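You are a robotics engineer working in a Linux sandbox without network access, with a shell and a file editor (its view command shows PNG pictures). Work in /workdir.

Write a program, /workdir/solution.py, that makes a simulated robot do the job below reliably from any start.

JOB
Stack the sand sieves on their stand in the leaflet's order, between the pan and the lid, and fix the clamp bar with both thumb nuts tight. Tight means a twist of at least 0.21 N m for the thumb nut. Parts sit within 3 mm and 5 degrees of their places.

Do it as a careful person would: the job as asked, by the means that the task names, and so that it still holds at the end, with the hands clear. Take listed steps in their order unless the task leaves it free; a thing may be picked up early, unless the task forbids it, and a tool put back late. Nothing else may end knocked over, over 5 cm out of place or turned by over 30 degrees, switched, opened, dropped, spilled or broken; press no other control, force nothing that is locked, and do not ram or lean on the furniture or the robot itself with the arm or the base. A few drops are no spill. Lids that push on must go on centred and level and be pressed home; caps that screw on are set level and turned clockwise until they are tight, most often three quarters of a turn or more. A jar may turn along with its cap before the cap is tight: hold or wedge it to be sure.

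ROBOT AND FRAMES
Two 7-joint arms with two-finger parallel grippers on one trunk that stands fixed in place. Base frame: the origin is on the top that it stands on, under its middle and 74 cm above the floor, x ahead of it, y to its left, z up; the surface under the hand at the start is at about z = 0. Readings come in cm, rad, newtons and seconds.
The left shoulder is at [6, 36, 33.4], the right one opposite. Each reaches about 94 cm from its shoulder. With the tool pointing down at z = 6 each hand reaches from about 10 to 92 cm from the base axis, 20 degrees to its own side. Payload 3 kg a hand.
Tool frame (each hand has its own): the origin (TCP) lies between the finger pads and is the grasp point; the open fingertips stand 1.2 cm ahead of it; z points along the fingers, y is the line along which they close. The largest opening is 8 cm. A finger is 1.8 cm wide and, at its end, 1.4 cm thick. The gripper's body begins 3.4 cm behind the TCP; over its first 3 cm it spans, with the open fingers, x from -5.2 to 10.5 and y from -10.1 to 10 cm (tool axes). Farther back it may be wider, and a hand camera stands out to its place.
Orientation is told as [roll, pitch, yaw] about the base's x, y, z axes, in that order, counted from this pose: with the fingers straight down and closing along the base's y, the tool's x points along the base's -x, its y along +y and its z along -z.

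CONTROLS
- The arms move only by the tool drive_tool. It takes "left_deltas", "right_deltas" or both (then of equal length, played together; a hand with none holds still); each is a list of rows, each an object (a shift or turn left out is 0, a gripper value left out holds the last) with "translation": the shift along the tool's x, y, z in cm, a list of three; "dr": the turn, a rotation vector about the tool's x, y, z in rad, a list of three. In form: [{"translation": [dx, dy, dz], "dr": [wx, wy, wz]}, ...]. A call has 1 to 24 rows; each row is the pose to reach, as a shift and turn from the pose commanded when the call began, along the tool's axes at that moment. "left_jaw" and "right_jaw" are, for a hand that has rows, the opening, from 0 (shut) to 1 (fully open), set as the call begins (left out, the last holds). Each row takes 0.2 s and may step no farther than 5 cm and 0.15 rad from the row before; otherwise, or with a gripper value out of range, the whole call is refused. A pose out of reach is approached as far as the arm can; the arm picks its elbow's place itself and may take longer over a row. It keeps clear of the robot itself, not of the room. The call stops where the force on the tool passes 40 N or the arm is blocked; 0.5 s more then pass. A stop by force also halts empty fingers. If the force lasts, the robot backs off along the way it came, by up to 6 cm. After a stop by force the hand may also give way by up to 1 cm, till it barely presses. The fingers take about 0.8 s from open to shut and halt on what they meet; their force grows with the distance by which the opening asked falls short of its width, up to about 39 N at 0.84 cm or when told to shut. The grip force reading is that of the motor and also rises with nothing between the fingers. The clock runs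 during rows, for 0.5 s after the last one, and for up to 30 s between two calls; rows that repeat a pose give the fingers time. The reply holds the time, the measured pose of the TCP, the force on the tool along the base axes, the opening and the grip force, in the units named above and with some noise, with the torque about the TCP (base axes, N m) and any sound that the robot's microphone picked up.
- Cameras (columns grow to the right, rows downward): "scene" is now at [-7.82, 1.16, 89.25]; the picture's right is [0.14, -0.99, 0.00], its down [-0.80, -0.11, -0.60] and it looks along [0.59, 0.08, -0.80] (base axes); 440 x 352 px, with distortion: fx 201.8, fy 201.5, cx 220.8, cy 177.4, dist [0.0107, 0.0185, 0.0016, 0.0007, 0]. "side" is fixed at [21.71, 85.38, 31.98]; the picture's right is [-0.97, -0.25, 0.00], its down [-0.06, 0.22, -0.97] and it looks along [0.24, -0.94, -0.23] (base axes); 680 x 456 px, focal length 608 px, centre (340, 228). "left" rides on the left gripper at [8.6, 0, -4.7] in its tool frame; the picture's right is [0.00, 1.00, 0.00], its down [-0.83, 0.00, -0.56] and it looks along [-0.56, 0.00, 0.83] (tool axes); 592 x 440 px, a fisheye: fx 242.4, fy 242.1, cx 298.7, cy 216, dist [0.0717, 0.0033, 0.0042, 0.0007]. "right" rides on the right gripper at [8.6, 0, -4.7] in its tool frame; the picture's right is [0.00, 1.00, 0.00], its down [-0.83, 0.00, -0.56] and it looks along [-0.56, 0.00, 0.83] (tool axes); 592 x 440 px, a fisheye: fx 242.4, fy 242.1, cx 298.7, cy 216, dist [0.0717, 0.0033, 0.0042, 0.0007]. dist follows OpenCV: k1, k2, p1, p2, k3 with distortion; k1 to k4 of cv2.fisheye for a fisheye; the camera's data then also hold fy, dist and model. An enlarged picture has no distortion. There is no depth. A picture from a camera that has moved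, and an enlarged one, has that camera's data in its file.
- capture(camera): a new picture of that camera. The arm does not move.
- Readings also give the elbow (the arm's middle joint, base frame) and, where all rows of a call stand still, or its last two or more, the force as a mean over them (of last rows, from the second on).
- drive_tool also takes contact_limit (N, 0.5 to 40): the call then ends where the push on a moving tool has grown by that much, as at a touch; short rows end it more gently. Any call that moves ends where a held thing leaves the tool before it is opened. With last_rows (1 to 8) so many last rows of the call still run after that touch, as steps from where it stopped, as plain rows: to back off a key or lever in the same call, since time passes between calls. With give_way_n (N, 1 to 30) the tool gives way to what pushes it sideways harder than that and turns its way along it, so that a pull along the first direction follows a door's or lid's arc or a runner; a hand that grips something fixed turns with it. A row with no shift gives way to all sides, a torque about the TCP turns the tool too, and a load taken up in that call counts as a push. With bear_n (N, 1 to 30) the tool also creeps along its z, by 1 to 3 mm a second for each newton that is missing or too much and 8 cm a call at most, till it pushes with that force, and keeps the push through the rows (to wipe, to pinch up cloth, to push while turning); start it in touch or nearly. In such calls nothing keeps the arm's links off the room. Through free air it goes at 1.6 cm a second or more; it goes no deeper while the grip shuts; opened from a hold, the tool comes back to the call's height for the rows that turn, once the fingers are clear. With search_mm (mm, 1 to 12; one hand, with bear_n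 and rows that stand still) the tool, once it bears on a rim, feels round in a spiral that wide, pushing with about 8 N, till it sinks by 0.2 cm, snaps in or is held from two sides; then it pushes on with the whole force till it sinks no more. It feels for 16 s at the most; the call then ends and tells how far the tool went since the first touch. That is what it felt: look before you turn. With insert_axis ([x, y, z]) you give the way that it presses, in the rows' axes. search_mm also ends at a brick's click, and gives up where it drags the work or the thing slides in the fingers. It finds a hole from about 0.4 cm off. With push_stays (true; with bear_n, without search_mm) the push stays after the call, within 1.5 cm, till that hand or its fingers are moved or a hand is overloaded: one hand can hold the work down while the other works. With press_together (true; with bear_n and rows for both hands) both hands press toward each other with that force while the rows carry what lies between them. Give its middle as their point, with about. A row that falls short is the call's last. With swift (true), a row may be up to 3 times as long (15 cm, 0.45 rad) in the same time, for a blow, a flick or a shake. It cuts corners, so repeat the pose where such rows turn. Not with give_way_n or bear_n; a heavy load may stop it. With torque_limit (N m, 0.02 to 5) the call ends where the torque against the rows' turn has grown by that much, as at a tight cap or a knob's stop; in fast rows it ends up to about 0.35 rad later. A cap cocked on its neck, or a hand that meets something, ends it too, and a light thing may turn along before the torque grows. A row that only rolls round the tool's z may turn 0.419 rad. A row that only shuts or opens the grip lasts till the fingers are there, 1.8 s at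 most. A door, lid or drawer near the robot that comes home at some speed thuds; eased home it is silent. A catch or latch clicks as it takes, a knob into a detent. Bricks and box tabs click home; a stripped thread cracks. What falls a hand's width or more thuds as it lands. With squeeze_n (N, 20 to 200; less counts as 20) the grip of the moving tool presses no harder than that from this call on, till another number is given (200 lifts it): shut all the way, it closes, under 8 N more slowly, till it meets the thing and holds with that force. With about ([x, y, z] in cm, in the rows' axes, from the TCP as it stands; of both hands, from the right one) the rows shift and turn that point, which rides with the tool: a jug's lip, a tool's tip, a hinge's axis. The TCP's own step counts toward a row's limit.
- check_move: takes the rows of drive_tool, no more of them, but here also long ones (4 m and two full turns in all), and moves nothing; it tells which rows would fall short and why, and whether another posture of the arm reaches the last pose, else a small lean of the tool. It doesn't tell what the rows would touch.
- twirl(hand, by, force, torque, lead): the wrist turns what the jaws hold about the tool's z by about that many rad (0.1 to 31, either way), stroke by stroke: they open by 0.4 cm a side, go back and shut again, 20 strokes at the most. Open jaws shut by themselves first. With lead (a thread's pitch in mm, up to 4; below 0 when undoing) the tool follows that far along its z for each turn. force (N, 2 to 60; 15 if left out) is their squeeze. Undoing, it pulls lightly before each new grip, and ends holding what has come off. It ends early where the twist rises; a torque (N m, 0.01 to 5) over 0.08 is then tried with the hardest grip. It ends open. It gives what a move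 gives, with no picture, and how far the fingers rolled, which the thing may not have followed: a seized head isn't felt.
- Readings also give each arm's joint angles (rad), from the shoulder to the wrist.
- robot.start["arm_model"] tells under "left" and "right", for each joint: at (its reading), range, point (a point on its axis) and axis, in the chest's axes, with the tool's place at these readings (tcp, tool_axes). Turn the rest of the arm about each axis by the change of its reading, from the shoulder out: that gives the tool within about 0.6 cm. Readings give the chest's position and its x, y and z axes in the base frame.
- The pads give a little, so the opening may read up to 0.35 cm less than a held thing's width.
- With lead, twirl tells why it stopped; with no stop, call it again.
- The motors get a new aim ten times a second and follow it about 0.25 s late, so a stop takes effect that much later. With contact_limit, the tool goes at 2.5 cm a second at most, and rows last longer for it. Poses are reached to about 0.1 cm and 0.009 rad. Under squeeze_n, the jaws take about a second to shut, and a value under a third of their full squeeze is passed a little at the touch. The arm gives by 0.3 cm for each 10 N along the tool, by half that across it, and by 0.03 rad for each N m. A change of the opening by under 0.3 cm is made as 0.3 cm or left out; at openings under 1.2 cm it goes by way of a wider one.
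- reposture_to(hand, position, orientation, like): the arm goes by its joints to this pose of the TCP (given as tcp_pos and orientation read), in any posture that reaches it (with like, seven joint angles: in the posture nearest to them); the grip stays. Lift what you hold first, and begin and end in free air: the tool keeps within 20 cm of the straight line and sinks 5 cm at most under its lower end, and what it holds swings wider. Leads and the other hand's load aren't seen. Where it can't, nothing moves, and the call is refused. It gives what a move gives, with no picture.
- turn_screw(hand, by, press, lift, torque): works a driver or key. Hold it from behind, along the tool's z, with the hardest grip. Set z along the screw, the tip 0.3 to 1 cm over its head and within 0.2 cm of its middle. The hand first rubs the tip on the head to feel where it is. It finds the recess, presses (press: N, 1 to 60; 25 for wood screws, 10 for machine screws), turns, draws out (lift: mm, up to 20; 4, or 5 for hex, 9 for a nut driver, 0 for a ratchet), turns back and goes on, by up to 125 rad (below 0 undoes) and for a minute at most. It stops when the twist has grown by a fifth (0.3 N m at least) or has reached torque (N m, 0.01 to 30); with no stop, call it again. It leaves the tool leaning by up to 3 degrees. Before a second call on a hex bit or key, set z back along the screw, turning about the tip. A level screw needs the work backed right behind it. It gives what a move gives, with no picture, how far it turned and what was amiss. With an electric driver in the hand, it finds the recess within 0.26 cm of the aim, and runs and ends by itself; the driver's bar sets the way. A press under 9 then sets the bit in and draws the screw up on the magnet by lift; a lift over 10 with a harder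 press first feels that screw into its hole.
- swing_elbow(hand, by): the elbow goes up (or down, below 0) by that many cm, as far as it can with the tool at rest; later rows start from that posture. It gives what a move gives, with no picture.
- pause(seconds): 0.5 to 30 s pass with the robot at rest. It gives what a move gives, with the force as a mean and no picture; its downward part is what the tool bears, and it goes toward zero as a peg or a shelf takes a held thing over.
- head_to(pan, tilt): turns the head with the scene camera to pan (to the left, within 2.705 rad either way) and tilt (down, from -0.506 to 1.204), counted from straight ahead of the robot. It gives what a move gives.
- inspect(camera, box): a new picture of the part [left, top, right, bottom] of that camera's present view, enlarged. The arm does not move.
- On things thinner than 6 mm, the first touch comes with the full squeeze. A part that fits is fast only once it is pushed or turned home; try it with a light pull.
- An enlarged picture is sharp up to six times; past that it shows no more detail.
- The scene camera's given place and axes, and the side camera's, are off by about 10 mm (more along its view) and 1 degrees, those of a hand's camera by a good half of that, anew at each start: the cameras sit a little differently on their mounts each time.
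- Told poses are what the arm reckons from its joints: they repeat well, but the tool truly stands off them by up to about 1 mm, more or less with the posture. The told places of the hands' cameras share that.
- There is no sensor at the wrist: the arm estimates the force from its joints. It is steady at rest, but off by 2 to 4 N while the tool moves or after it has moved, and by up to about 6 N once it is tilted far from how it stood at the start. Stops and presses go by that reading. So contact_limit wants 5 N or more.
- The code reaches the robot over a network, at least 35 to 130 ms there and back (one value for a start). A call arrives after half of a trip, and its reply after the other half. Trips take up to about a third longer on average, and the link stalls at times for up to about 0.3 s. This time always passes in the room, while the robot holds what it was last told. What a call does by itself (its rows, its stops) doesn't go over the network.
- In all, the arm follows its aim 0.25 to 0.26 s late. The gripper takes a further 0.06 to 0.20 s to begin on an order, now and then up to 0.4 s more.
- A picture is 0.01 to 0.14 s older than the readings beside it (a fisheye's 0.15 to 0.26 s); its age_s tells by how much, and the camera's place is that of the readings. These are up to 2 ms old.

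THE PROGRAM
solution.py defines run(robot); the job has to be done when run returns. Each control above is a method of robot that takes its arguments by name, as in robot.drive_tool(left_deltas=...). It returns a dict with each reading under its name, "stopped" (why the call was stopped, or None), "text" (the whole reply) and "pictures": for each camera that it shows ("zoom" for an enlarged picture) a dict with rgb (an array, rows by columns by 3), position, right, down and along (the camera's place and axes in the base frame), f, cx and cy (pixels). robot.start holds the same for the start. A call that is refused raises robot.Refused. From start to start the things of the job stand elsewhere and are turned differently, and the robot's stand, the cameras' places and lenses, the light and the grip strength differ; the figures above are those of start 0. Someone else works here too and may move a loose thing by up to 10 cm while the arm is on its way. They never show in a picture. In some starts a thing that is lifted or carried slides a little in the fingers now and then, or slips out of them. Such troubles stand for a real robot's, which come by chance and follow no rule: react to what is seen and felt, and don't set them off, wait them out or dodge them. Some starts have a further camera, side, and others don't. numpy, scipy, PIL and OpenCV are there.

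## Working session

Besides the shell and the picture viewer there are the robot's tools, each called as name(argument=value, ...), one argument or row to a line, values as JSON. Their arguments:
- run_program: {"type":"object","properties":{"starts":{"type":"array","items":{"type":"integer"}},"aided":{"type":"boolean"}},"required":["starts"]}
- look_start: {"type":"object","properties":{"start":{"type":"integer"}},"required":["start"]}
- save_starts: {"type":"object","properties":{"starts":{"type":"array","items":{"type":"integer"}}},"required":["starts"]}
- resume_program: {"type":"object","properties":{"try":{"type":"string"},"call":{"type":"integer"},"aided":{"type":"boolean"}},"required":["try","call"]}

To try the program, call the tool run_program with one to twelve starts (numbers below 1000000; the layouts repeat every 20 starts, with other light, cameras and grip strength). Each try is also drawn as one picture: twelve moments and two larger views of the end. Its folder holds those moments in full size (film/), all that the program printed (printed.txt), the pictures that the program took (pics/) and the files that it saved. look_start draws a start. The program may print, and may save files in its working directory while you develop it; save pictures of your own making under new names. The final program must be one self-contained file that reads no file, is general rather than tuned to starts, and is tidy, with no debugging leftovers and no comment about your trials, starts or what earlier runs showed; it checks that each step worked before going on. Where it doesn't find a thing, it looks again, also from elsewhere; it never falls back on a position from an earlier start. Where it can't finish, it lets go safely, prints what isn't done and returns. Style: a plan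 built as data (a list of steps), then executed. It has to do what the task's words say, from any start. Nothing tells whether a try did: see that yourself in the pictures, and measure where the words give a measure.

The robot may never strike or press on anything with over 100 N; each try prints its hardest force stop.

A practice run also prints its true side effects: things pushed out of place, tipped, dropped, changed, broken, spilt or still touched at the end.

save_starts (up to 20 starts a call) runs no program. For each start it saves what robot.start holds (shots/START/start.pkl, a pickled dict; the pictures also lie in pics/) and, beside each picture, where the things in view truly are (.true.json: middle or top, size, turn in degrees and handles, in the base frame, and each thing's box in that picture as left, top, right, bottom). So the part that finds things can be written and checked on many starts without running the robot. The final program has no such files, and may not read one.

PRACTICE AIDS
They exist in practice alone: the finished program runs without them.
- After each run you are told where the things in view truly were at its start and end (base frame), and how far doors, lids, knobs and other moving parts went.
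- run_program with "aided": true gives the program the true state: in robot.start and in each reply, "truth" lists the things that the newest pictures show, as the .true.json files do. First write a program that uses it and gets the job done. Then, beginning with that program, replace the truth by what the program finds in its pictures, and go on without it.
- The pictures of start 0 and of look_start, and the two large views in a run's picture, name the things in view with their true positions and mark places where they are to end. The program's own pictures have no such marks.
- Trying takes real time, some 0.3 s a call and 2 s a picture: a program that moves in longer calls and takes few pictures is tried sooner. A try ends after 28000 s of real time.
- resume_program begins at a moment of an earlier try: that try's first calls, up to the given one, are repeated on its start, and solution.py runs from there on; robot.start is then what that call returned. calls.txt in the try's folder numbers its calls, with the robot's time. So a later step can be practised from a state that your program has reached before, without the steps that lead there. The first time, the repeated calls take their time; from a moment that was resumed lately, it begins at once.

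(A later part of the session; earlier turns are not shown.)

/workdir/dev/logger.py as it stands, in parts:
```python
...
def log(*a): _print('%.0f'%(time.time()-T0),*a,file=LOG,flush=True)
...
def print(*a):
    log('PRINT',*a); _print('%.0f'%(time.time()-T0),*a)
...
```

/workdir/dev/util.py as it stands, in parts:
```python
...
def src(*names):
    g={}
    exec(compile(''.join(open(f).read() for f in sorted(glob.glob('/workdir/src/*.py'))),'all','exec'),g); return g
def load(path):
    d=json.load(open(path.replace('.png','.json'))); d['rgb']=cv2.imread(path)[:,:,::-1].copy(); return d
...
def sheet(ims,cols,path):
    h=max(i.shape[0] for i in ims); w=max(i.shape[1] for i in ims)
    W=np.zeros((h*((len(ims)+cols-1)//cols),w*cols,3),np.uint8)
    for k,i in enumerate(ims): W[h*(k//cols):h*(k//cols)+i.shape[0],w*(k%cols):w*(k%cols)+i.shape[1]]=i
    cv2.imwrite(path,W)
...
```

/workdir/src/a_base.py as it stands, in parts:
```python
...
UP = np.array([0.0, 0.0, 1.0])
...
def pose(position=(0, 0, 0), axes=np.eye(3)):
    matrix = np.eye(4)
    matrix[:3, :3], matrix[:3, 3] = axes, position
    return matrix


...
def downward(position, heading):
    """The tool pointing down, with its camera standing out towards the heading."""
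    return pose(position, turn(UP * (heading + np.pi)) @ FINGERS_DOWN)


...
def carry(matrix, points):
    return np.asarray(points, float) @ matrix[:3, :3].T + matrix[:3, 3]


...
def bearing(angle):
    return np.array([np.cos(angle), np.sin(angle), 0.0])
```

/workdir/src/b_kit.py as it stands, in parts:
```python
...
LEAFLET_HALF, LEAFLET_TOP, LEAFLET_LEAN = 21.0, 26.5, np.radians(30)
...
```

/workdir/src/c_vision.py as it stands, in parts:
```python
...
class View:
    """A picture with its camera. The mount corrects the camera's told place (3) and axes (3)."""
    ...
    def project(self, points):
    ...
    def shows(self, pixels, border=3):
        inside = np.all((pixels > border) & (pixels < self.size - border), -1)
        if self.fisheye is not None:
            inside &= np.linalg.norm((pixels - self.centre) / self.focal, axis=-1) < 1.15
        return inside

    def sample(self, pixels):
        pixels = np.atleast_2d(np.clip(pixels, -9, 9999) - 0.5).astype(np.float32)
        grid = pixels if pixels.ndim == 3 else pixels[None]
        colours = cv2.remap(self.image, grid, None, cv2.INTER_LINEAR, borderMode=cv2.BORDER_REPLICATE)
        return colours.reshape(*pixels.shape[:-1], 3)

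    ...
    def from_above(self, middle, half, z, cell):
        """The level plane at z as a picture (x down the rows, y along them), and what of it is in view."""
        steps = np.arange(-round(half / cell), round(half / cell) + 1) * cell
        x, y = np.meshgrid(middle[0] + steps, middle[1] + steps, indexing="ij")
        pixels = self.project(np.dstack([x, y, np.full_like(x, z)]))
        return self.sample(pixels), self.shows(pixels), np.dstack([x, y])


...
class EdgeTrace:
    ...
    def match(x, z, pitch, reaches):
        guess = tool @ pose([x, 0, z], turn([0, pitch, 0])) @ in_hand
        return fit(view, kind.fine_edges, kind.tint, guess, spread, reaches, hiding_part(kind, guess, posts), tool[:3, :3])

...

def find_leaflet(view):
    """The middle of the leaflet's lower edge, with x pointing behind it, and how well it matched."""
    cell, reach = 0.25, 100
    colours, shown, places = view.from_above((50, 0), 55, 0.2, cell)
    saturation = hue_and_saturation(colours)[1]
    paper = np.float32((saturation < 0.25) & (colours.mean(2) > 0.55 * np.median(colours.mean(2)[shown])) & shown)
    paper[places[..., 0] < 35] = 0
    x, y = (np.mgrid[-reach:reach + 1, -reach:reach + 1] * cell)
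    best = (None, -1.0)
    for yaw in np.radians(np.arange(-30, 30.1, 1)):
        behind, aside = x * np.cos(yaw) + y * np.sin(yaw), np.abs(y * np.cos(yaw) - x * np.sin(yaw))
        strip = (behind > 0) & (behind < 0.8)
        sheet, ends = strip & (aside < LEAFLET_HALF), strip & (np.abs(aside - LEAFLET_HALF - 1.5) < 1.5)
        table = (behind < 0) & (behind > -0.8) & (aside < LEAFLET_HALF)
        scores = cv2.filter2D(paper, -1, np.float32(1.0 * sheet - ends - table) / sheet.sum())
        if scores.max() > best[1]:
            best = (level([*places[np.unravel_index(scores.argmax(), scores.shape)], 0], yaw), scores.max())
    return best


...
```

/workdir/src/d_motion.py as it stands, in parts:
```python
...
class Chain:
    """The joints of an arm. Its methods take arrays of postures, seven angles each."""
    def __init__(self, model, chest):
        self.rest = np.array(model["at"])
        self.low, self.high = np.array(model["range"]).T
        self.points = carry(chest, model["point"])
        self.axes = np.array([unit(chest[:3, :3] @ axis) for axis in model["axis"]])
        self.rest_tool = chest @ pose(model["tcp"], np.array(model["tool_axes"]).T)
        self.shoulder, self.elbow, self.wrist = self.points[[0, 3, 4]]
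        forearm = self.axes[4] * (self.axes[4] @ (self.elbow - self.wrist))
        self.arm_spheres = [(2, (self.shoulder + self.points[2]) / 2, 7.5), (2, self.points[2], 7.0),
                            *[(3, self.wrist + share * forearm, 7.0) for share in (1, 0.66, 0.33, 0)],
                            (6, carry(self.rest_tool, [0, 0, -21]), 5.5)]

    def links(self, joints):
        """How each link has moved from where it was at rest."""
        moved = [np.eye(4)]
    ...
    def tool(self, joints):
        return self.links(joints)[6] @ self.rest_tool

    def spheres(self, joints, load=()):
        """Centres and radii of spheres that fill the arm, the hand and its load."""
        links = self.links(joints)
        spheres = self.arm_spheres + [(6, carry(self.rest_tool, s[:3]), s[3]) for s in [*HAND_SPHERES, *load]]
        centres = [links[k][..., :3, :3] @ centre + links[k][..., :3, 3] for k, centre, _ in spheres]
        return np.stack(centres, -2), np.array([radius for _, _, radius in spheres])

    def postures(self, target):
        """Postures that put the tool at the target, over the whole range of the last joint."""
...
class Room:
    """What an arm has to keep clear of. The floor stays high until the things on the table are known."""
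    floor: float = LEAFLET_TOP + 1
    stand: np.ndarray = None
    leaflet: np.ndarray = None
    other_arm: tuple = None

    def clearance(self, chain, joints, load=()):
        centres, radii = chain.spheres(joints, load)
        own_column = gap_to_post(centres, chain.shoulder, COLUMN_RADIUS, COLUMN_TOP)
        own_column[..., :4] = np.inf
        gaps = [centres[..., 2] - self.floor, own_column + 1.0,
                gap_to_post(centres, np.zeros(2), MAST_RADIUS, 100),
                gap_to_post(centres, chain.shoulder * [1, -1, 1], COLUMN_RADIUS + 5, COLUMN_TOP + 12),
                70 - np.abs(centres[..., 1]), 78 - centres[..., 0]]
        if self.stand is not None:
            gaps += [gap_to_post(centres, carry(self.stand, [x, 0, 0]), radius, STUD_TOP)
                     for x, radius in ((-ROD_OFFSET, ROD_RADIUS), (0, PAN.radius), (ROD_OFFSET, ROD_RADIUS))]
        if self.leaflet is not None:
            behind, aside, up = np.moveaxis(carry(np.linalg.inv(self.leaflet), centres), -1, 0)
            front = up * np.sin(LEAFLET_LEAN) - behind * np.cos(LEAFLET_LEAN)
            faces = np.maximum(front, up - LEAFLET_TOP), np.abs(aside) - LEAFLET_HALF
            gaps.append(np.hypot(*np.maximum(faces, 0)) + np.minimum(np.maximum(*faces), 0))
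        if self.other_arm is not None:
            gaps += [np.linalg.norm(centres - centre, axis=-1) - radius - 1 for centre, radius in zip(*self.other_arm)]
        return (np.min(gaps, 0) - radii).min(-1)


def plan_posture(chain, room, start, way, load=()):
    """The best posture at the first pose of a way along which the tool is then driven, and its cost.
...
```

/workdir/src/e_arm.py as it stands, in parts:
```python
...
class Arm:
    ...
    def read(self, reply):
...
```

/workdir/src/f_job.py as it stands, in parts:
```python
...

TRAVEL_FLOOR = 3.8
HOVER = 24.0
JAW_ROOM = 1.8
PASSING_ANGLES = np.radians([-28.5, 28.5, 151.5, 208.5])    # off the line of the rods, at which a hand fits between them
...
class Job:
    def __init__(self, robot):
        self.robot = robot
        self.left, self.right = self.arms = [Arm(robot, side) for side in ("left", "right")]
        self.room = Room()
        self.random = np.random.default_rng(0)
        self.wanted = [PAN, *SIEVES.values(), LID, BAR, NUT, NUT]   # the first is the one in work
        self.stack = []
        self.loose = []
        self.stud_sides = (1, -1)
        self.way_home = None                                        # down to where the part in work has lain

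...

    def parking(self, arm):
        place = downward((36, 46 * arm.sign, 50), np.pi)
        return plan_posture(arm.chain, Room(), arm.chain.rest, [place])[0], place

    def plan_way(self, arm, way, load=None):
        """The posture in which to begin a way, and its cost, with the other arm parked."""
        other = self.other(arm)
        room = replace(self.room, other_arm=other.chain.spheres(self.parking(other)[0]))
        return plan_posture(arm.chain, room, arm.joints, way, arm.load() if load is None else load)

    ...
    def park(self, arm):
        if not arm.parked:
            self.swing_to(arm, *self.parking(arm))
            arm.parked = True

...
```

View /workdir/dev/walls2.png

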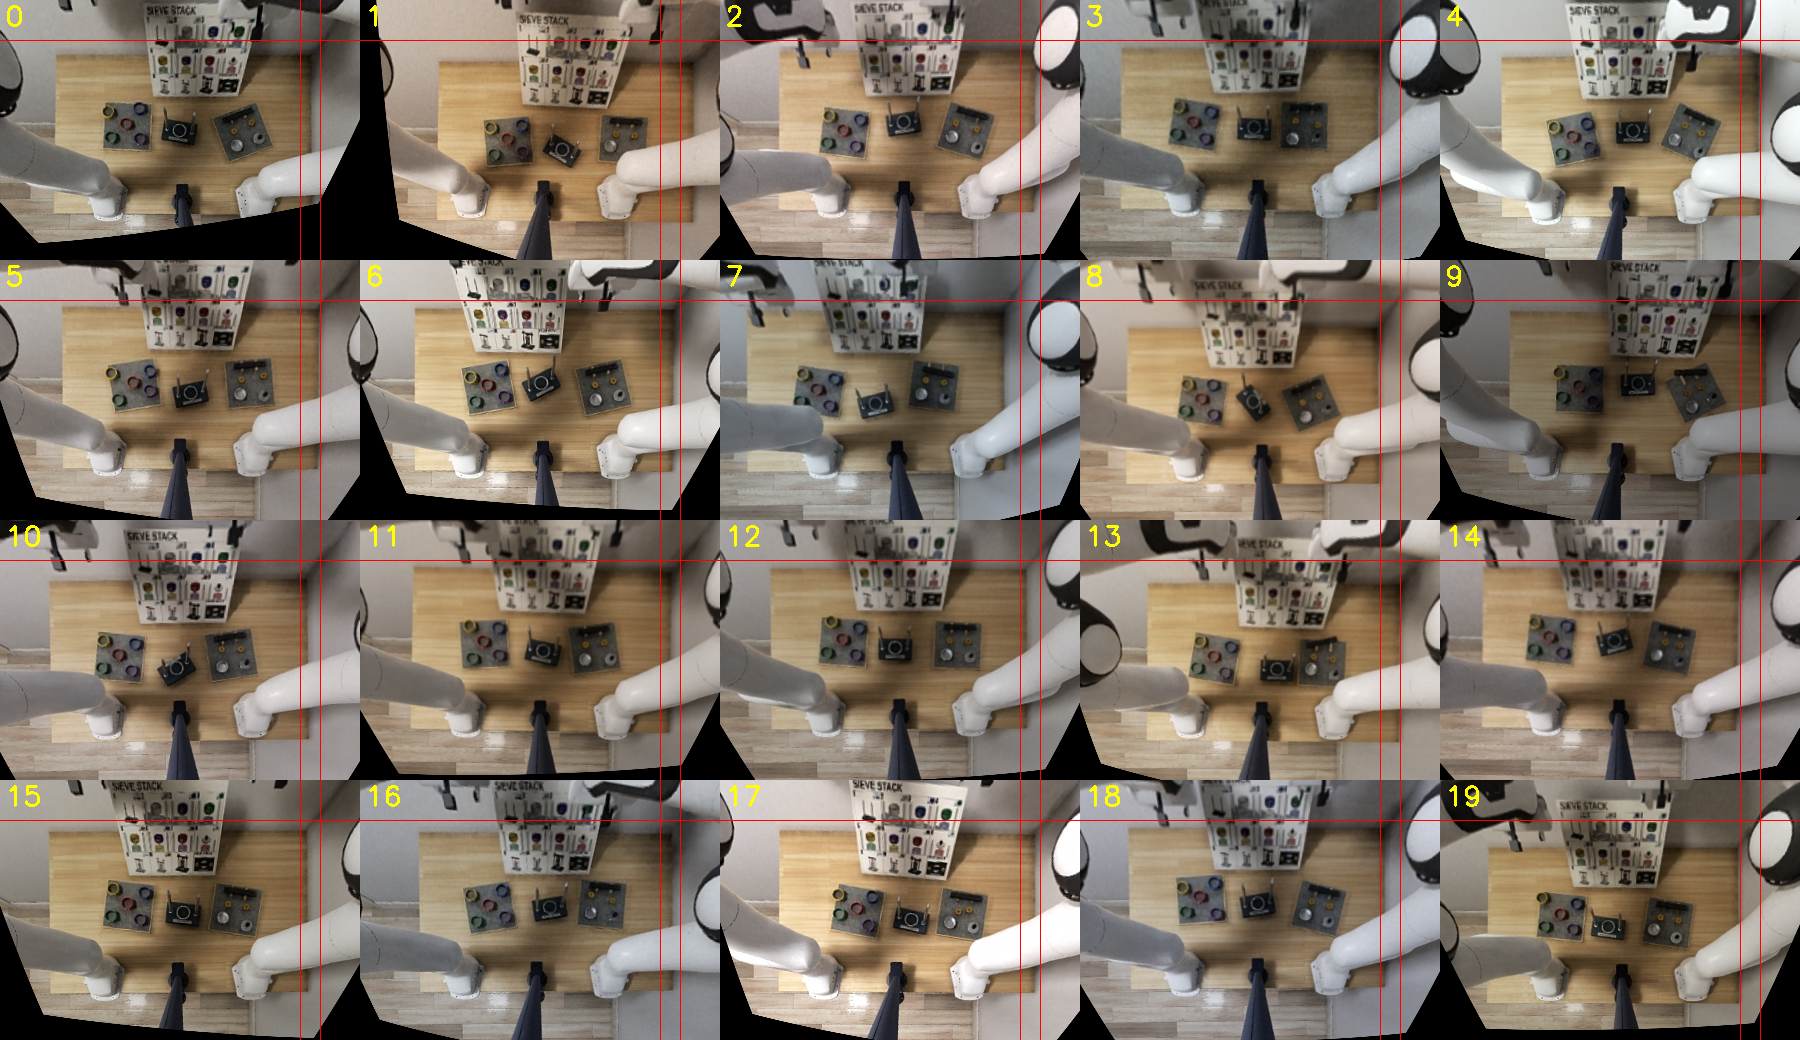

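```bash
cd /workdir && cat > dev/t_wall3.py <<'EOF'
import sys,re; sys.path.insert(0,'dev')
from util import *
G=src(); globals().update(G)
S=pickle.load(open('shots/3/start.pkl','rb'))
chs={s:Chain(S['arm_model'][s],pose(S['chest position'],np.array(S['chest axes']).T)) for s in('left','right')}
ch=chs['right']
def parse(path):
    for l in open(path):
        m=re.match(r'\d+ (\d+) (\w+) (\{.*?\}) -> t([\d.]+) p(\[.*?\]) o(\[.*?\]) q\[(.*?)\] F(\[.*?\])',l)
        if m: yield int(m[1]),m[2],'left' if 'left' in m[3] else 'right',np.array(m[7].split(),float),json.loads(m[5]),l
def elb(ch,q):
    L=ch.links(q); return carry(L[2],ch.elbow),L[2][:3,:3]@ch.axes[3]
for n,name,side,q,p,l in parse('runs/029_start3/log.txt'):
    if 'leant' in l:
        e,a=elb(ch,q); print(n,q,e,a,'capsule',e[1]-5.5*abs(a[1])-6,'old',(lambda c,r:(c[:,1]-r).min())(*ch.spheres(q)))
print([ (n,np.round(pickle.load(open(f'shots/{n}/start.pkl','rb'))['right_elbow'][1])) for n in range(20)])
last={}
for n,name,side,q,p,l in parse('runs/029_start2/log.txt'):
    if side in last and name!='reposture_to':
        c=chs[side]; P=c.postures(c.tool(q)); pred=P[np.abs(P-last[side]).max(1).argmin()]; p2=P[np.linalg.norm(P-last[side],axis=1).argmin()]
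        d=np.linalg.norm(elb(c,q)[0]-elb(c,p2)[0])
        if d>1.2: print(n,name,side,p,last[side],q,'elbow',elb(c,last[side])[0],elb(c,q)[0],'pred',elb(c,p2)[0])
    last[side]=q
EOF
python3 dev/t_wall3.py
```

```text
8 [ 0.66 -0.84 -0.12  2.82 -0.7   0.72  1.02] [ -7.67 -47.86  60.6 ] [-0.55  0.83  0.09] capsule -58.4399132398992 old -57.430195295635635
14 [ 0.78 -0.79 -0.2   2.8  -0.82  0.75  1.12] [ -4.76 -48.95  61.39] [-0.59  0.8   0.14] capsule -59.32418184954412 old -58.79018935869464
17 [ 0.57 -0.5   0.23  2.63 -0.54  0.63  1.18] [ -1.84 -38.79  64.99] [-0.69  0.71 -0.11] capsule -48.70415923042664 old -51.177216221807235
20 [ 0.78 -0.79 -0.21  2.8  -0.81  0.75  1.12] [ -4.72 -49.02  61.38] [-0.58  0.8   0.15] capsule -59.40858919168672 old -58.79018935869465
23 [ 0.57 -0.5   0.23  2.63 -0.54  0.64  1.18] [ -1.84 -38.79  64.99] [-0.69  0.71 -0.11] capsule -48.70415923042664 old -51.177216221807235
26 [ 0.74 -0.78 -0.17  2.8  -0.79  0.73  1.1 ] [ -5.21 -48.12  61.59] [-0.58  0.81  0.12] capsule -58.56883045853436 old -57.9884906428067
32 [ 0.73 -0.78 -0.17  2.8  -0.78  0.72  1.09] [ -5.33 -48.01  61.59] [-0.57  0.81  0.12] capsule -58.4876069342821 old -57.823585010452014
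[(0, np.float64(-35.0)), (1, np.float64(-36.0)), (2, np.float64(-31.0)), (3, np.float64(-31.0)), (4, np.float64(-33.0)), (5, np.float64(-35.0)), (6, np.float64(-33.0)), (7, np.float64(-29.0)), (8, np.float64(-32.0)), (9, np.float64(-35.0)), (10, np.float64(-34.0)), (11, np.float64(-34.0)), (12, np.float64(-33.0)), (13, np.float64(-35.0)), (14, np.float64(-33.0)), (15, np.float64(-35.0)), (16, np.float64(-35.0)), (17, np.float64(-34.0)), (18, np.float64(-33.0)), (19, np.float64(-31.0))]
80 drive_tool right [37.37, 0.57, 8.21] [ 0.1  -0.09  0.76  2.41  0.09  0.81 -0.44] [ 0.24  0.36  0.56  2.44 -0.45  0.44 -0.05] elbow [  8.53 -30.03  65.42] [ 22.12 -27.54  60.53] pred [ 20.87 -26.35  60.84]
104 drive_tool left [38.41, 21.92, 3.09] [ 0.05 -0.04  0.37  2.87  0.05  0.31 -0.82] [ 0.21  0.27  0.1   2.81 -0.39  0.07 -0.5 ] elbow [12.26 32.7  65.29] [21.81 31.79 61.68] pred [21.11 30.17 61.77]
138 drive_tool left [38.44, 22.07, 3.1] [ 0.15 -0.04  0.27  2.87  0.04  0.31 -0.77] [ 0.27  0.27  0.07  2.81 -0.29  0.06 -0.54] elbow [12.28 32.83 65.3 ] [21.61 31.08 61.67] pred [21.06 29.84 61.72]
211 drive_tool left [27.25, 37.88, 3.02] [ 0.53  0.21 -0.89  2.85 -2.32 -0.23 -0.18] [-0.29  0.26 -0.13  2.86 -2.19 -0.04 -0.4 ] elbow [19.31 35.64 63.23] [21.05 41.61 61.84] pred [22.21 40.14 61.46]
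279 drive_tool left [25.5, 23.64, 3.1] [-0.71  0.33  1.51  2.8   2.32 -0.46  0.37] [ 0.56  0.28  0.32  2.82  2.09 -0.1   0.72] elbow [19.49 36.74 63.14] [18.4  25.17 61.61] pred [28.35 36.24 57.22]
284 drive_tool left [25.54, 23.64, 10.51] [ 0.59  0.28  0.28  2.82  2.1  -0.09  0.71] [-0.61  0.22  1.35  2.75  2.57 -0.4   0.08] elbow [18.32 25.01 61.59] [17.71 34.37 63.85] pred [16.32 32.2  64.16]
350 drive_tool right [25.46, -35.35, 3.4] [-0.53  0.17  0.84  2.89  2.38 -0.19  0.  ] [ 0.26  0.23  0.1   2.89  2.31 -0.03  0.14] elbow [ 18.4  -36.14  63.63] [ 20.47 -31.3   62.31] pred [ 21.37 -32.62  62.03]
355 drive_tool right [25.48, -35.37, 6.33] [ 0.26  0.23  0.1   2.89  2.32 -0.04  0.14] [-0.72  0.19  1.08  2.93  2.19 -0.21  0.25] elbow [ 20.47 -31.3   62.31] [ 18.15 -36.98  63.71] pred [ 18.84 -35.79  63.44]
501 drive_tool right [37.29, -24.86, 2.51] [ 0.16 -0.09  0.2   2.94  0.07  0.29 -0.75] [ 0.24  0.27  0.01  2.87 -0.33  0.   -0.46] elbow [ 10.88 -33.55  65.61] [ 21.89 -32.02  61.67] pred [ 21.34 -30.57  61.73]
506 drive_tool right [37.19, -24.81, 10.55] [ 0.24  0.28  0.01  2.87 -0.33 -0.   -0.46] [-0.01 -0.1   0.39  2.94  0.12  0.29 -0.78] elbow [ 22.16 -31.96  61.5 ] [ 10.46 -32.91  65.62] pred [ 10.96 -34.26  65.64]
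587 drive_tool right [36.31, -31.62, 2.12] [-0.84 -0.31  1.23  2.96  0.8   0.41 -1.09] [-2.19 -0.36  2.65  2.79  1.4   0.17 -1.59] elbow [  7.1  -25.58  64.35] [ 19.58 -23.65  60.42] pred [ 11.06 -10.85  53.63]
590 drive_tool right [36.26, -31.68, 10.56] [-2.19 -0.36  2.65  2.79  1.4   0.17 -1.59] [-0.85 -0.31  1.23  2.96  0.81  0.41 -1.11] elbow [ 19.58 -23.65  60.42] [  7.21 -25.6   64.35] pred [  3.56 -15.77  58.94]
608 drive_tool right [36.3, -31.56, 2.14] [-0.89 -0.34  1.29  2.96  0.88  0.43 -0.45] [-2.24 -0.35  2.71  2.8   1.36  0.14 -0.88] elbow [  6.88 -24.49  63.96] [ 19.8  -24.12  60.53] pred [ 12.18 -12.43  55.16]
611 drive_tool right [36.2, -31.62, 10.48] [-2.24 -0.35  2.71  2.8   1.36  0.14 -0.88] [-0.83 -0.3   1.22  2.97  0.81  0.39 -0.4 ] elbow [ 19.8  -24.12  60.53] [  7.24 -25.88  64.44] pred [  3.32 -15.74  58.89]
629 drive_tool right [36.24, -31.59, 2.12] [-0.87 -0.33  1.27  2.96  0.86  0.42 -0.43] [-2.19 -0.36  2.65  2.79  1.39  0.17 -0.89] elbow [  6.91 -24.86  64.1 ] [ 19.58 -23.65  60.42] pred [10.05 -9.74 52.41]
632 drive_tool right [36.27, -31.66, 10.55] [-2.19 -0.36  2.65  2.79  1.39  0.17 -0.89] [-0.86 -0.32  1.25  2.96  0.84  0.41 -0.42] elbow [ 19.58 -23.65  60.42] [  7.05 -25.23  64.22] pred [  3.33 -15.47  58.67]
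650 drive_tool right [36.26, -31.63, 2.13] [-0.87 -0.32  1.26  2.96  0.84  0.41 -1.12] [-2.13 -0.37  2.6   2.79  1.4   0.19 -1.6 ] elbow [  7.13 -25.16  64.2 ] [ 19.16 -22.98  60.32] pred [ 9.01 -8.87 51.34]
651 drive_tool right [36.35, -31.54, 10.53] [-2.13 -0.37  2.6   2.79  1.4   0.19 -1.6 ] [-0.85 -0.31  1.24  2.96  0.81  0.4  -1.1 ] elbow [ 19.16 -22.98  60.32] [  7.18 -25.52  64.32] pred [  3.22 -15.29  58.51]
```

```bash
cd /workdir && python3 - <<'EOF'
p='src/c_vision.py'; s=open(p).read()
s=s.replace('''def find_leaflet(view):''','''def table_reach(view, outward):
    """How far the table reaches from the robot in a direction, told by where its colour ends, or None."""
    out, along = np.meshgrid(np.arange(30, 100, 0.5), np.arange(-20, 20.1, 1), indexing="ij")
    under_camera = view.camera[:3, 3] * np.abs(np.cross(UP, outward))
    pixels = view.project(under_camera + out[..., None] * outward + along[..., None] * np.cross(UP, outward))
    colours = view.sample(pixels)
    chroma = (colours[..., 0] - colours[..., 2]) / (colours.sum(2) + 30)
    steps = np.sort((chroma[:-4] - chroma[4:]) * (view.shows(pixels)[:-4] & view.shows(pixels)[4:]), 1)
    strength = steps[:, len(steps[0]) // 3:].mean(1) * (out[2:-2, 0] > 46)
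    return out[2 + strength.argmax(), 0], strength.max()


def find_leaflet(view):''')
open(p,'w').write(s)
EOF
cat > dev/t_wall4.py <<'EOF'
import sys; sys.path.insert(0,'dev')
from util import *
G=src(); globals().update(G)
ims=[]
for n in range(20):
    S=pickle.load(open(f'shots/{n}/start.pkl','rb')); P=S['pictures']; V={k:View(P[k]) for k in('left','right','scene')}
    f=lambda k,d:'%.1f/%.2f'%table_reach(V[k],np.array(d,float))
    print(n,'right',f('right',(0,-1,0)),'left',f('left',(0,1,0)),'front',f('right',(1,0,0)),f('left',(1,0,0)),'tcp',S['right_tcp_pos'],S['left_tcp_pos'])
    if n in(1,7,9,17):
        for k in('left','right'): ims.append(V[k].from_above((45,0),85,0,0.4)[0][::-1,::-1,::-1].astype(np.uint8))
sheet(ims,4,'dev/walls3.png')
EOF
python3 dev/t_wall4.py
```

```text
0 right 63.5/0.13 left 63.0/0.09 front 54.0/0.13 74.5/0.13 tcp [51.79, -19.43, 33.83] [60.44, 33.04, 33.9]
1 right 73.0/0.12 left 52.0/0.06 front 69.5/0.13 47.0/0.11 tcp [53.29, -33.3, 29.07] [56.05, 9.75, 35.74]
2 right 63.5/0.07 left 63.0/0.05 front 53.0/0.13 74.0/0.13 tcp [62.56, -13.77, 26.37] [46.88, 30.78, 28.74]
3 right 58.0/0.08 left 68.0/0.07 front 53.5/0.13 74.5/0.14 tcp [59.83, -10.98, 28.91] [56.13, 30.49, 28.11]
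4 right 68.5/0.08 left 58.5/0.06 front 54.0/0.11 52.5/0.12 tcp [48.57, -22.82, 27.2] [66.17, 15.44, 33.22]
5 right 69.5/0.14 left 59.5/0.04 front 74.5/0.13 73.5/0.15 tcp [57.14, -29.45, 35.39] [53.34, 17.07, 27.98]
6 right 65.0/0.09 left 63.5/0.07 front 75.0/0.15 53.5/0.15 tcp [50.75, -17.11, 29.38] [57.23, 23.34, 34.84]
7 right 55.5/0.07 left 73.0/0.06 front 54.0/0.13 75.0/0.14 tcp [53.5, -1.88, 31.23] [48.32, 42.87, 26.43]
8 right 58.5/0.09 left 68.5/0.07 front 49.5/0.14 70.0/0.13 tcp [51.43, -8.9, 31.83] [56.41, 35.47, 29.43]
9 right 74.5/0.11 left 53.5/0.06 front 53.0/0.14 74.5/0.13 tcp [53.44, -30.38, 32.11] [66.1, 21.88, 25.94]
10 right 64.0/0.11 left 63.0/0.06 front 48.5/0.13 69.5/0.14 tcp [50.61, -13.98, 36.42] [48.46, 32.9, 31.7]
11 right 65.5/0.10 left 63.5/0.06 front 75.0/0.11 73.0/0.12 tcp [58.09, -21.04, 29.59] [52.67, 22.72, 29.01]
12 right 64.5/0.12 left 61.5/0.08 front 53.5/0.11 74.5/0.14 tcp [64.28, -20.98, 35.82] [58.76, 32.68, 28.51]
13 right 67.5/0.10 left 59.0/0.05 front 47.0/0.13 69.5/0.13 tcp [51.21, -24.94, 27.28] [49.24, 17.45, 29.7]
14 right 58.5/0.13 left 69.0/0.07 front 75.0/0.11 75.5/0.14 tcp [57.61, -16.51, 34.38] [51.24, 38.26, 29.57]
15 right 64.5/0.14 left 66.0/0.07 front 74.5/0.15 52.5/0.11 tcp [58.75, -28.43, 34.0] [56.38, 25.8, 34.59]
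16 right 71.0/0.09 left 57.0/0.05 front 54.0/0.13 74.0/0.13 tcp [50.38, -20.28, 32.82] [51.82, 21.83, 35.75]
17 right 69.0/0.12 left 59.5/0.08 front 75.0/0.11 74.5/0.13 tcp [59.04, -24.74, 34.84] [64.84, 25.55, 36.1]
18 right 65.0/0.09 left 63.5/0.06 front 74.0/0.12 74.0/0.14 tcp [58.58, -19.8, 28.7] [55.16, 29.13, 26.07]
19 right 60.0/0.08 left 66.5/0.06 front 48.0/0.11 68.0/0.13 tcp [60.93, -11.64, 29.7] [46.77, 32.29, 30.34]
```

View /workdir/dev/walls3.png

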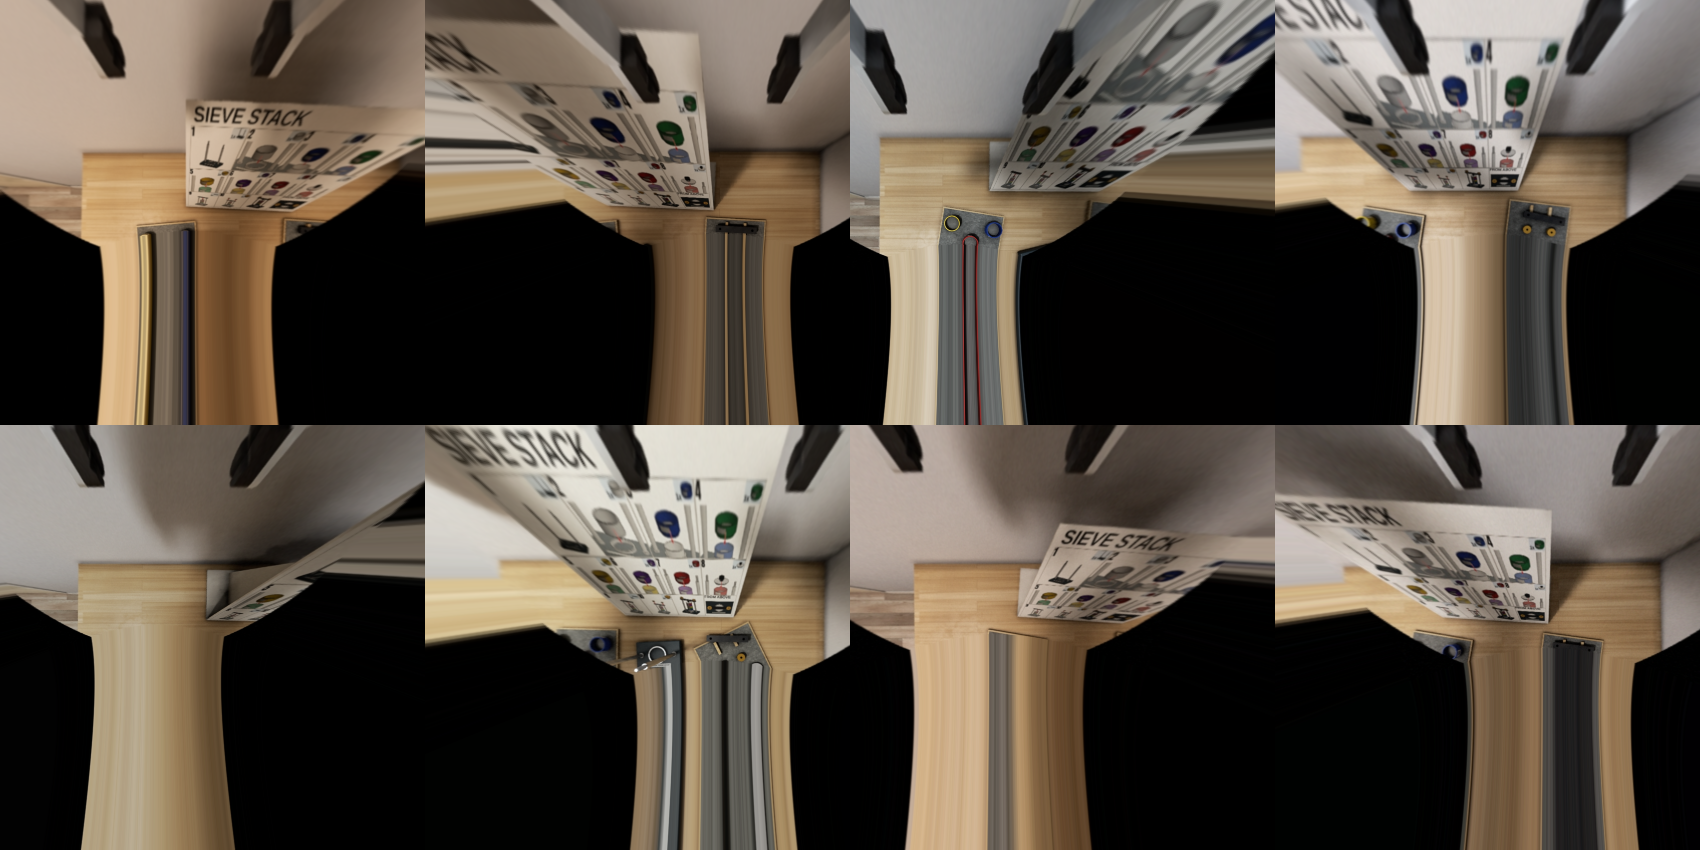

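```bash
cd /workdir && python3 - <<'EOF'
p='src/c_vision.py'; s=open(p).read()
a=s.index('def table_reach('); b=s.index('def find_leaflet(')
s=s[:a]+'''def table_reach(view, outward, least):
    """How far the table reaches in a direction, told by where its colour ends; the least where that doesn't show."""
    out, along = np.meshgrid(np.arange(least - 1, 100, 0.5), np.arange(-20, 20.1, 1), indexing="ij")
    sideways = np.cross(UP, outward)
    pixels = view.project(out[..., None] * outward + (along + view.camera[:3, 3] @ sideways)[..., None] * sideways)
    colours, shown = view.sample(pixels), view.shows(pixels)
    warmth = (colours[..., 0] - colours[..., 2]) / (colours.sum(2) + 30)
    steps = np.sort((warmth[:-4] - warmth[4:]) * (shown[:-4] & shown[4:]), 1)[:, 13:].mean(1)
    return out[2 + steps.argmax(), 0] if steps.max() > 0.03 else least


'''+s[b:]
open(p,'w').write(s)

p='src/d_motion.py'; s=open(p).read()
s=s.replace('''        self.arm_spheres = [(2, (self.shoulder + self.points[2]) / 2, 7.5), (2, self.points[2], 7.0),
                            *[(3, self.wrist + share * forearm, 7.0) for share in (1, 0.66, 0.33, 0)],
                            (6, carry(self.rest_tool, [0, 0, -21]), 5.5)]
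''','''        self.arm_spheres = [(2, (self.shoulder + self.points[2]) / 2, 7.5), (2, self.points[2], 7.0),
                            *[(2, self.elbow + side * 5.5 * self.axes[3], 6.0) for side in (-1, 1)],
                            *[(3, self.wrist + share * forearm, 7.0) for share in (1, 0.66, 0.33, 0)],
                            *[(4, self.wrist + side * 7.5 * self.axes[5], 5.0) for side in (-1, 1)],
                            (6, carry(self.rest_tool, [0, 0, -21]), 5.5)]
''')
s=s.replace('''    floor: float = LEAFLET_TOP + 1
''','''    right: float
    left: float
    front: float
    floor: float = LEAFLET_TOP + 1
''')
s=s.replace('own_column[..., :4] = np.inf','own_column[..., :6] = own_column[..., 8:10] = np.inf')
s=s.replace('''                70 - np.abs(centres[..., 1]), 78 - centres[..., 0]]''','''                centres[..., 1] - self.right, self.left - centres[..., 1], self.front - centres[..., 0]]''')
open(p,'w').write(s)

p='src/f_job.py'; s=open(p).read()
s=s.replace('''        self.room = Room()
''','''        left, right = (View(robot.start["pictures"][arm.side]) for arm in self.arms)
        self.room = Room(right=WALL_MARGIN - table_reach(right, bearing(-np.pi / 2), 50),
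                         left=table_reach(left, bearing(np.pi / 2), 50) - WALL_MARGIN,
                         front=min(table_reach(view, bearing(0), 62) for view in (left, right)) - WALL_MARGIN)
        self.parkings = {arm: self.plan_parking(arm) for arm in self.arms}
''')
s=s.replace('''    def parking(self, arm):
        place = downward((36, 46 * arm.sign, 50), np.pi)
        return plan_posture(arm.chain, Room(), arm.chain.rest, [place])[0], place
''','''    def plan_parking(self, arm):
        place = downward((36, np.clip(46 * arm.sign, self.room.right + 17, self.room.left - 17), 50), np.pi)
        return plan_posture(arm.chain, self.room, arm.joints, [place])[0], place
''')
s=s.replace("self.parking(other)[0]","self.parkings[other][0]").replace("*self.parking(arm)","*self.parkings[arm]")
s=s.replace("TRAVEL_FLOOR = 3.8\n","TRAVEL_FLOOR = 3.8\nWALL_MARGIN = 2.5               # a wall may stand at any edge of the table\n")
open(p,'w').write(s)
EOF
cat dev/t_plan.py; grep -nE "^\S+ (56[0-9]|57[0-9]|58[0-9]|590) " runs/029_start2/log.txt | cut -c1-260; ls runs/029_start2/pics | tail -40 | tr '\n' ' '; cat dev/mont.py
```

```text
sys=__import__('sys'); sys.path.insert(0,'dev')
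from util import *
globals().update(src())
def truth(s):
    T={}
    for f in glob.glob(f'shots/{s}/pics/*.true.json'):
        for t in json.load(open(f))['things']: T[(t['name'],tuple(t['centre']))]=t
    return list(T.values())
def ways(C,grasp):
    out=(grasp[:3,3]-C.shoulder)*[1,1,0]; r=np.linalg.norm(out)
    if r<21.5: return [[shifted(at_height(grasp,7.7),out/r*(22.5-r)),at_height(grasp,6.2),grasp]]
    return [[at_height(grasp,z),grasp] for z in (11,7.7)]
if __name__=='__main__':
  rng=np.random.default_rng(0)
  for s in map(int,sys.argv[1:]):
    st=pickle.load(open(f'shots/{s}/start.pkl','rb')); T=truth(s); N={t['name']:t for t in T}
    C={side:Chain(st['arm_model'][side],pose(st['chest position'])) for side in('left','right')}
    stand=level(N['sieve stand']['centre'][:2]+[0],np.radians(N['sieve stand']['yaw']))
    lf=level(N['sieve leaflet']['centre'][:2]+[0],np.radians(N['sieve leaflet']['yaw']+90))@pose([-9.65,0,0])
    park={side:plan_posture(C[side],Room(),C[side].rest,[downward((42,42*sg,33),np.pi)])[0] for side,sg in(('left',1),('right',-1))}
    for t in T:
        K={'sieve pan':PAN,'sieve lid':LID,'clamp bar':BAR,'thumb nut':NUT,**{k.name:k for k in SIEVES.values()}}.get(t['name'])
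        if K is None: continue
        side='left' if K in SIEVES.values() else 'right'; o='right' if side=='left' else 'left'; c=C[side]
        room=Room(3.8,stand,lf,C[o].spheres(park[o]))
        y=np.radians(t['yaw'])
        H=[y,y+np.pi] if K is BAR else [y+np.radians(a) for a in(28.5,-28.5,151.5,208.5)] if side=='left' else np.radians(np.arange(0,360,20))
        load=[(x*K.half_length,0,0.3,max(K.radius,1.5)) for x in(-1,0,1)]
        t0=time.time()
        P=t['centre'][:2]+[K.rests_on+K.height-K.grip_depth]
        opts=[(plan_posture(c,room,park[side],w,load),h,w) for h in H for w in ways(c,downward(P,h))]
        (q,cost),h,w=min(opts,key=lambda o:o[0][1])
        r=np.linalg.norm((P-c.shoulder)[:2])
        if not np.isfinite(cost): print(s,t['name'],'r %.1f'%r,'NO GRASP'); continue
        S=stand[:3,3]+[0,0,23.5]
        if K is NUT: S=S+stand[:3,0]*6
        op2=[(plan_posture(c,room,q,[downward(S,yaw_of(stand)+np.radians(a)),downward(S*[1,1,0]+[0,0,4.2 if K is PAN else 6.3 if side=='left' else 17],yaw_of(stand)+np.radians(a))],load),a) for a in ((0,180) if K is BAR else (28.5,-28.5,151.5,208.5))]
        (q2,c2),a=min(op2,key=lambda o:o[0][1]); t1=time.time()
        if not np.isfinite(c2): print(s,t['name'],'NO PLACE'); continue
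        R=plan_route(c,room,q,q2,load,rng); t2=time.time()
        info=''
        if R is not None:
            path=np.vstack([np.linspace(a_,b_,20) for a_,b_ in zip([q]+R[:-1],R)]); tl=c.tool(path)
            info='n%d mingap %.1f maxtilt %.0f maxz %.0f minz %.1f len %.0f'%(len(R),room.clearance(c,path,load).min(),np.degrees(np.arccos(-tl[:,2,2].max())),tl[:,2,3].max(),tl[:,2,3].min(),np.linalg.norm(np.diff(tl[:,:3,3],axis=0),axis=1).sum())
        print(s,t['name'][:12].ljust(12),'r %.1f z%.1f cost %.2f nopt %d'%(r,w[0][2,3],cost,sum(np.isfinite(o[0][1]) for o in opts)),q,'place %.2f'%c2,[int(np.isfinite(o[0][1])) for o in op2],info or 'NO ROUTE','%.1f %.1fs'%(t1-t0,t2-t1))
637:1427 560 check_move {'right_deltas': ([0.11, 0.04, 7.98], [0.0, 0.0, -0.0], 3)} ->  ['every row is in reach']
638:1428 561 drive_tool {'right_deltas': ([0.11, 0.04, 0.0], [0.0, 0.0, -0.0], 1)} -> t871.5 p[34.26, -34.85, 10.53] o[0.002, 0.002, 2.792] q[-0.65  0.24  0.81  2.57  2.72 -0.44  0.88] F[1.3, -1.2, 0.8] T[0.02, 0.14, 0.13] w4.7 ["right joints allow a turn abou
639:1431 562 drive_tool {'right_deltas': ([0.0, 0.0, 7.98], [0.0, 0.0, 0.0], 3), 'contact_limit': 10} -> t875.4 p[34.33, -34.97, 2.56] o[0.002, 0.002, 2.792] q[-0.18  0.42  0.4   2.57  2.39 -0.24  1.28] F[1.5, -0.5, 1.0] T[-0.13, 0.0, 0.2] w4.7 ["right joints 
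640:1432 563 pause {'seconds': 0.5} ->  []
641:1434 564 inspect {'camera': 'right', 'box': [230, 274, 341, 352]} ->  
642:1435 565 drive_tool {'right_deltas': ([-0.01, -0.02, 0.09], [0.0, 0.0, 0.0], 1), 'contact_limit': 10} -> t877.3 p[34.29, -34.84, 2.44] o[0.002, 0.002, 2.792] q[-0.16  0.42  0.39  2.58  2.39 -0.23  1.28] F[1.6, -1.2, 0.9] T[-0.03, 0.21, 0.07] w4.7 ["right j
643:1437 566 drive_tool {'right_deltas': ([0, 0, 0], [0], 5), 'right_jaw': 0.0} -> t879.3 p[34.29, -34.84, 2.44] o[0.002, 0.002, 2.792] q[-0.16  0.42  0.39  2.58  2.39 -0.23  1.28] F[1.9, -1.1, 1.6] T[-0.02, 0.26, 0.13] w2.81 ["right joints allow a turn about 
644:1439 567 drive_tool {'right_deltas': ([0.01, 0.02, -8.07], [0.0, 0.0, 0.0], 3)} -> t880.4 p[34.24, -34.92, 10.55] o[0.005, 0.005, 2.794] q[-0.66  0.24  0.83  2.57  2.7  -0.44  0.91] F[1.0, -1.0, 0.9] T[0.24, 0.16, 0.24] w0.0 ["right joints allow a turn abo
646:1440 568 pause {'seconds': 1.0} ->  []
647:1441 569 pause {'seconds': 1.0} ->  []
648:1442 570 drive_tool {'right_deltas': ([0.04, 0.01, 0.05], [0.005, -0.005, 0.001], 1)} -> t884.4 p[34.24, -34.92, 10.53] o[0.003, 0.005, 2.794] q[-0.67  0.24  0.83  2.57  2.7  -0.44  0.9 ] F[0.6, -1.5, 2.4] T[0.23, 0.07, 0.19] w0.0 ["right joints allow a tu
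649:1444 571 reposture_to {'hand': 'right', 'position': [52.85, -12.66, 22.88], 'orientation': [0.44, 0.53, -1.46], 'like': [-0.21, -0.02, 0.74, 2.49, 1.45, 0.27, 0.75]} -> t886.8 p[52.86, -12.63, 22.84] o[0.438, 0.532, -1.461] q[-0.28 -0.02  0.8   2.48  1.45 
650:1447 572 reposture_to {'hand': 'right', 'position': [34.54, 0.13, 30.0], 'orientation': [0.0, 0.0, 0.16], 'like': [0.24, -0.28, 0.64, 2.4, 0.2, 0.97, 0.59]} -> t889.3 p[34.6, 0.19, 30.03] o[-0.001, -0.002, 0.157] q[ 0.24 -0.27  0.64  2.4   0.19  0.97  0.6 
651:1448 573 pause {'seconds': 0.5} ->  []
652:1450 574 capture {'camera': 'right'} ->  
653:1452 575 inspect {'camera': 'right', 'box': [231, 89, 356, 206]} ->  
654:1453 576 inspect {'camera': 'right', 'box': [323, 188, 406, 261]} ->  
655:1455 577 reposture_to {'hand': 'right', 'position': [37.0, -28.0, 28.0], 'orientation': [0.0, 0.0, 0.0], 'like': [-0.0, -0.69, 0.26, 2.83, 0.2, 1.0, 0.09]} -> t892.4 p[37.04, -28.02, 27.99] o[0.005, -0.001, -0.004] q[ 0.01 -0.69  0.25  2.83  0.19  0.99  0.
656:1456 578 pause {'seconds': 0.5} ->  []
657:1457 579 capture {'camera': 'right'} ->  
658:1459 580 inspect {'camera': 'right', 'box': [242, 108, 289, 154]} ->  
659:1464 581 reposture_to {'hand': 'right', 'position': [36.24, -31.6, 10.5], 'orientation': [0.0, 0.0, 0.7], 'like': [-0.89, -0.34, 1.29, 2.96, 0.88, 0.43, -1.15]} -> t897.8 p[36.3, -31.54, 10.56] o[0.0, 0.003, 0.697] q[-0.84 -0.31  1.23  2.96  0.81  0.41 -1.
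660:1465 582 drive_tool {'right_deltas': ([0, 0, 0], [0], 1), 'right_jaw': 0.58} -> t899.2 p[36.29, -31.55, 10.55] o[0.0, 0.003, 0.697] q[-0.84 -0.31  1.23  2.96  0.8   0.41 -1.09] F[0.5, -0.2, 2.1] T[0.05, 0.02, 0.23] w4.63 ["right joints allow a turn about t
661:1466 583 pause {'seconds': 0.5} ->  []
662:1468 584 inspect {'camera': 'right', 'box': [247, 164, 334, 244]} ->  
663:1468 585 check_move {'right_deltas': ([0.02, -0.04, 8.67], [0.0, 0.0, -0.0], 3)} ->  ['every row is in reach']
664:1469 586 drive_tool {'right_deltas': ([0.02, -0.04, 0.0], [0.0, 0.0, -0.0], 1)} -> t901.2 p[36.29, -31.55, 10.55] o[0.0, 0.003, 0.697] q[-0.84 -0.31  1.23  2.96  0.8   0.41 -1.09] F[0.5, -0.2, 2.1] T[0.04, 0.02, 0.23] w4.63 ["right joints allow a turn abou
665:1473 587 drive_tool {'right_deltas': ([-0.0, 0.0, 8.67], [0.0, 0.0, 0.0], 3), 'contact_limit': 10} -> t905.5 p[36.31, -31.62, 2.12] o[-0.003, 0.0, 0.694] q[-2.19 -0.36  2.65  2.79  1.4   0.17 -1.59] F[-0.3, -0.8, 2.3] T[0.07, 0.15, 0.1] w4.63 ["right joint
667:1476 588 pause {'seconds': 1.0} ->  []
668:1478 589 pause {'seconds': 1.0} ->  []
669:1481 590 drive_tool {'right_deltas': ([0.05, -0.01, -8.38], [-0.003, -0.0, -0.004], 3)} -> t910.8 p[36.26, -31.68, 10.56] o[0.004, 0.003, 0.704] q[-0.85 -0.31  1.23  2.96  0.81  0.41 -1.11] F[0.9, -0.6, 0.4] T[-0.12, -0.04, 0.14] w4.63 ["right joints allow
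636_zoom.json 636_zoom.png 640_zoom.json 640_zoom.png 652_right.json 652_right.png 653_zoom.json 653_zoom.png 654_zoom.json 654_zoom.png 657_right.json 657_right.png 658_zoom.json 658_zoom.png 662_zoom.json 662_zoom.png 673_right.json 673_right.png 674_zoom.json 674_zoom.png 675_zoom.json 675_zoom.png 678_right.json 678_right.png 679_zoom.json 679_zoom.png 683_zoom.json 683_zoom.png 695_right.json 695_right.png 696_zoom.json 696_zoom.png 697_zoom.json 697_zoom.png 700_right.json 700_right.png 701_zoom.json 701_zoom.png 705_zoom.json 705_zoom.png import sys
from PIL import Image
out=sys.argv[1]; cols=int(sys.argv[2]); fs=sys.argv[3:]
ims=[]
for f in fs:
    r=f.endswith('@'); im=Image.open(f.rstrip('@')).convert('RGB')
    ims.append(im.rotate(180) if r else im)
w=max(i.width for i in ims); h=max(i.height for i in ims)
W=Image.new('RGB',(w*cols,h*((len(ims)+cols-1)//cols)))
for i,im in enumerate(ims): W.paste(im,(w*(i%cols),h*(i//cols)))
W.save(out)
```

```bash
cd /workdir && P=runs/029_start2/pics; python3 dev/mont.py dev/m.png 3 $P/636_zoom.png $P/640_zoom.png $P/658_zoom.png $P/662_zoom.png $P/683_zoom.png $P/657_right.png
```

```text
(no output)
```

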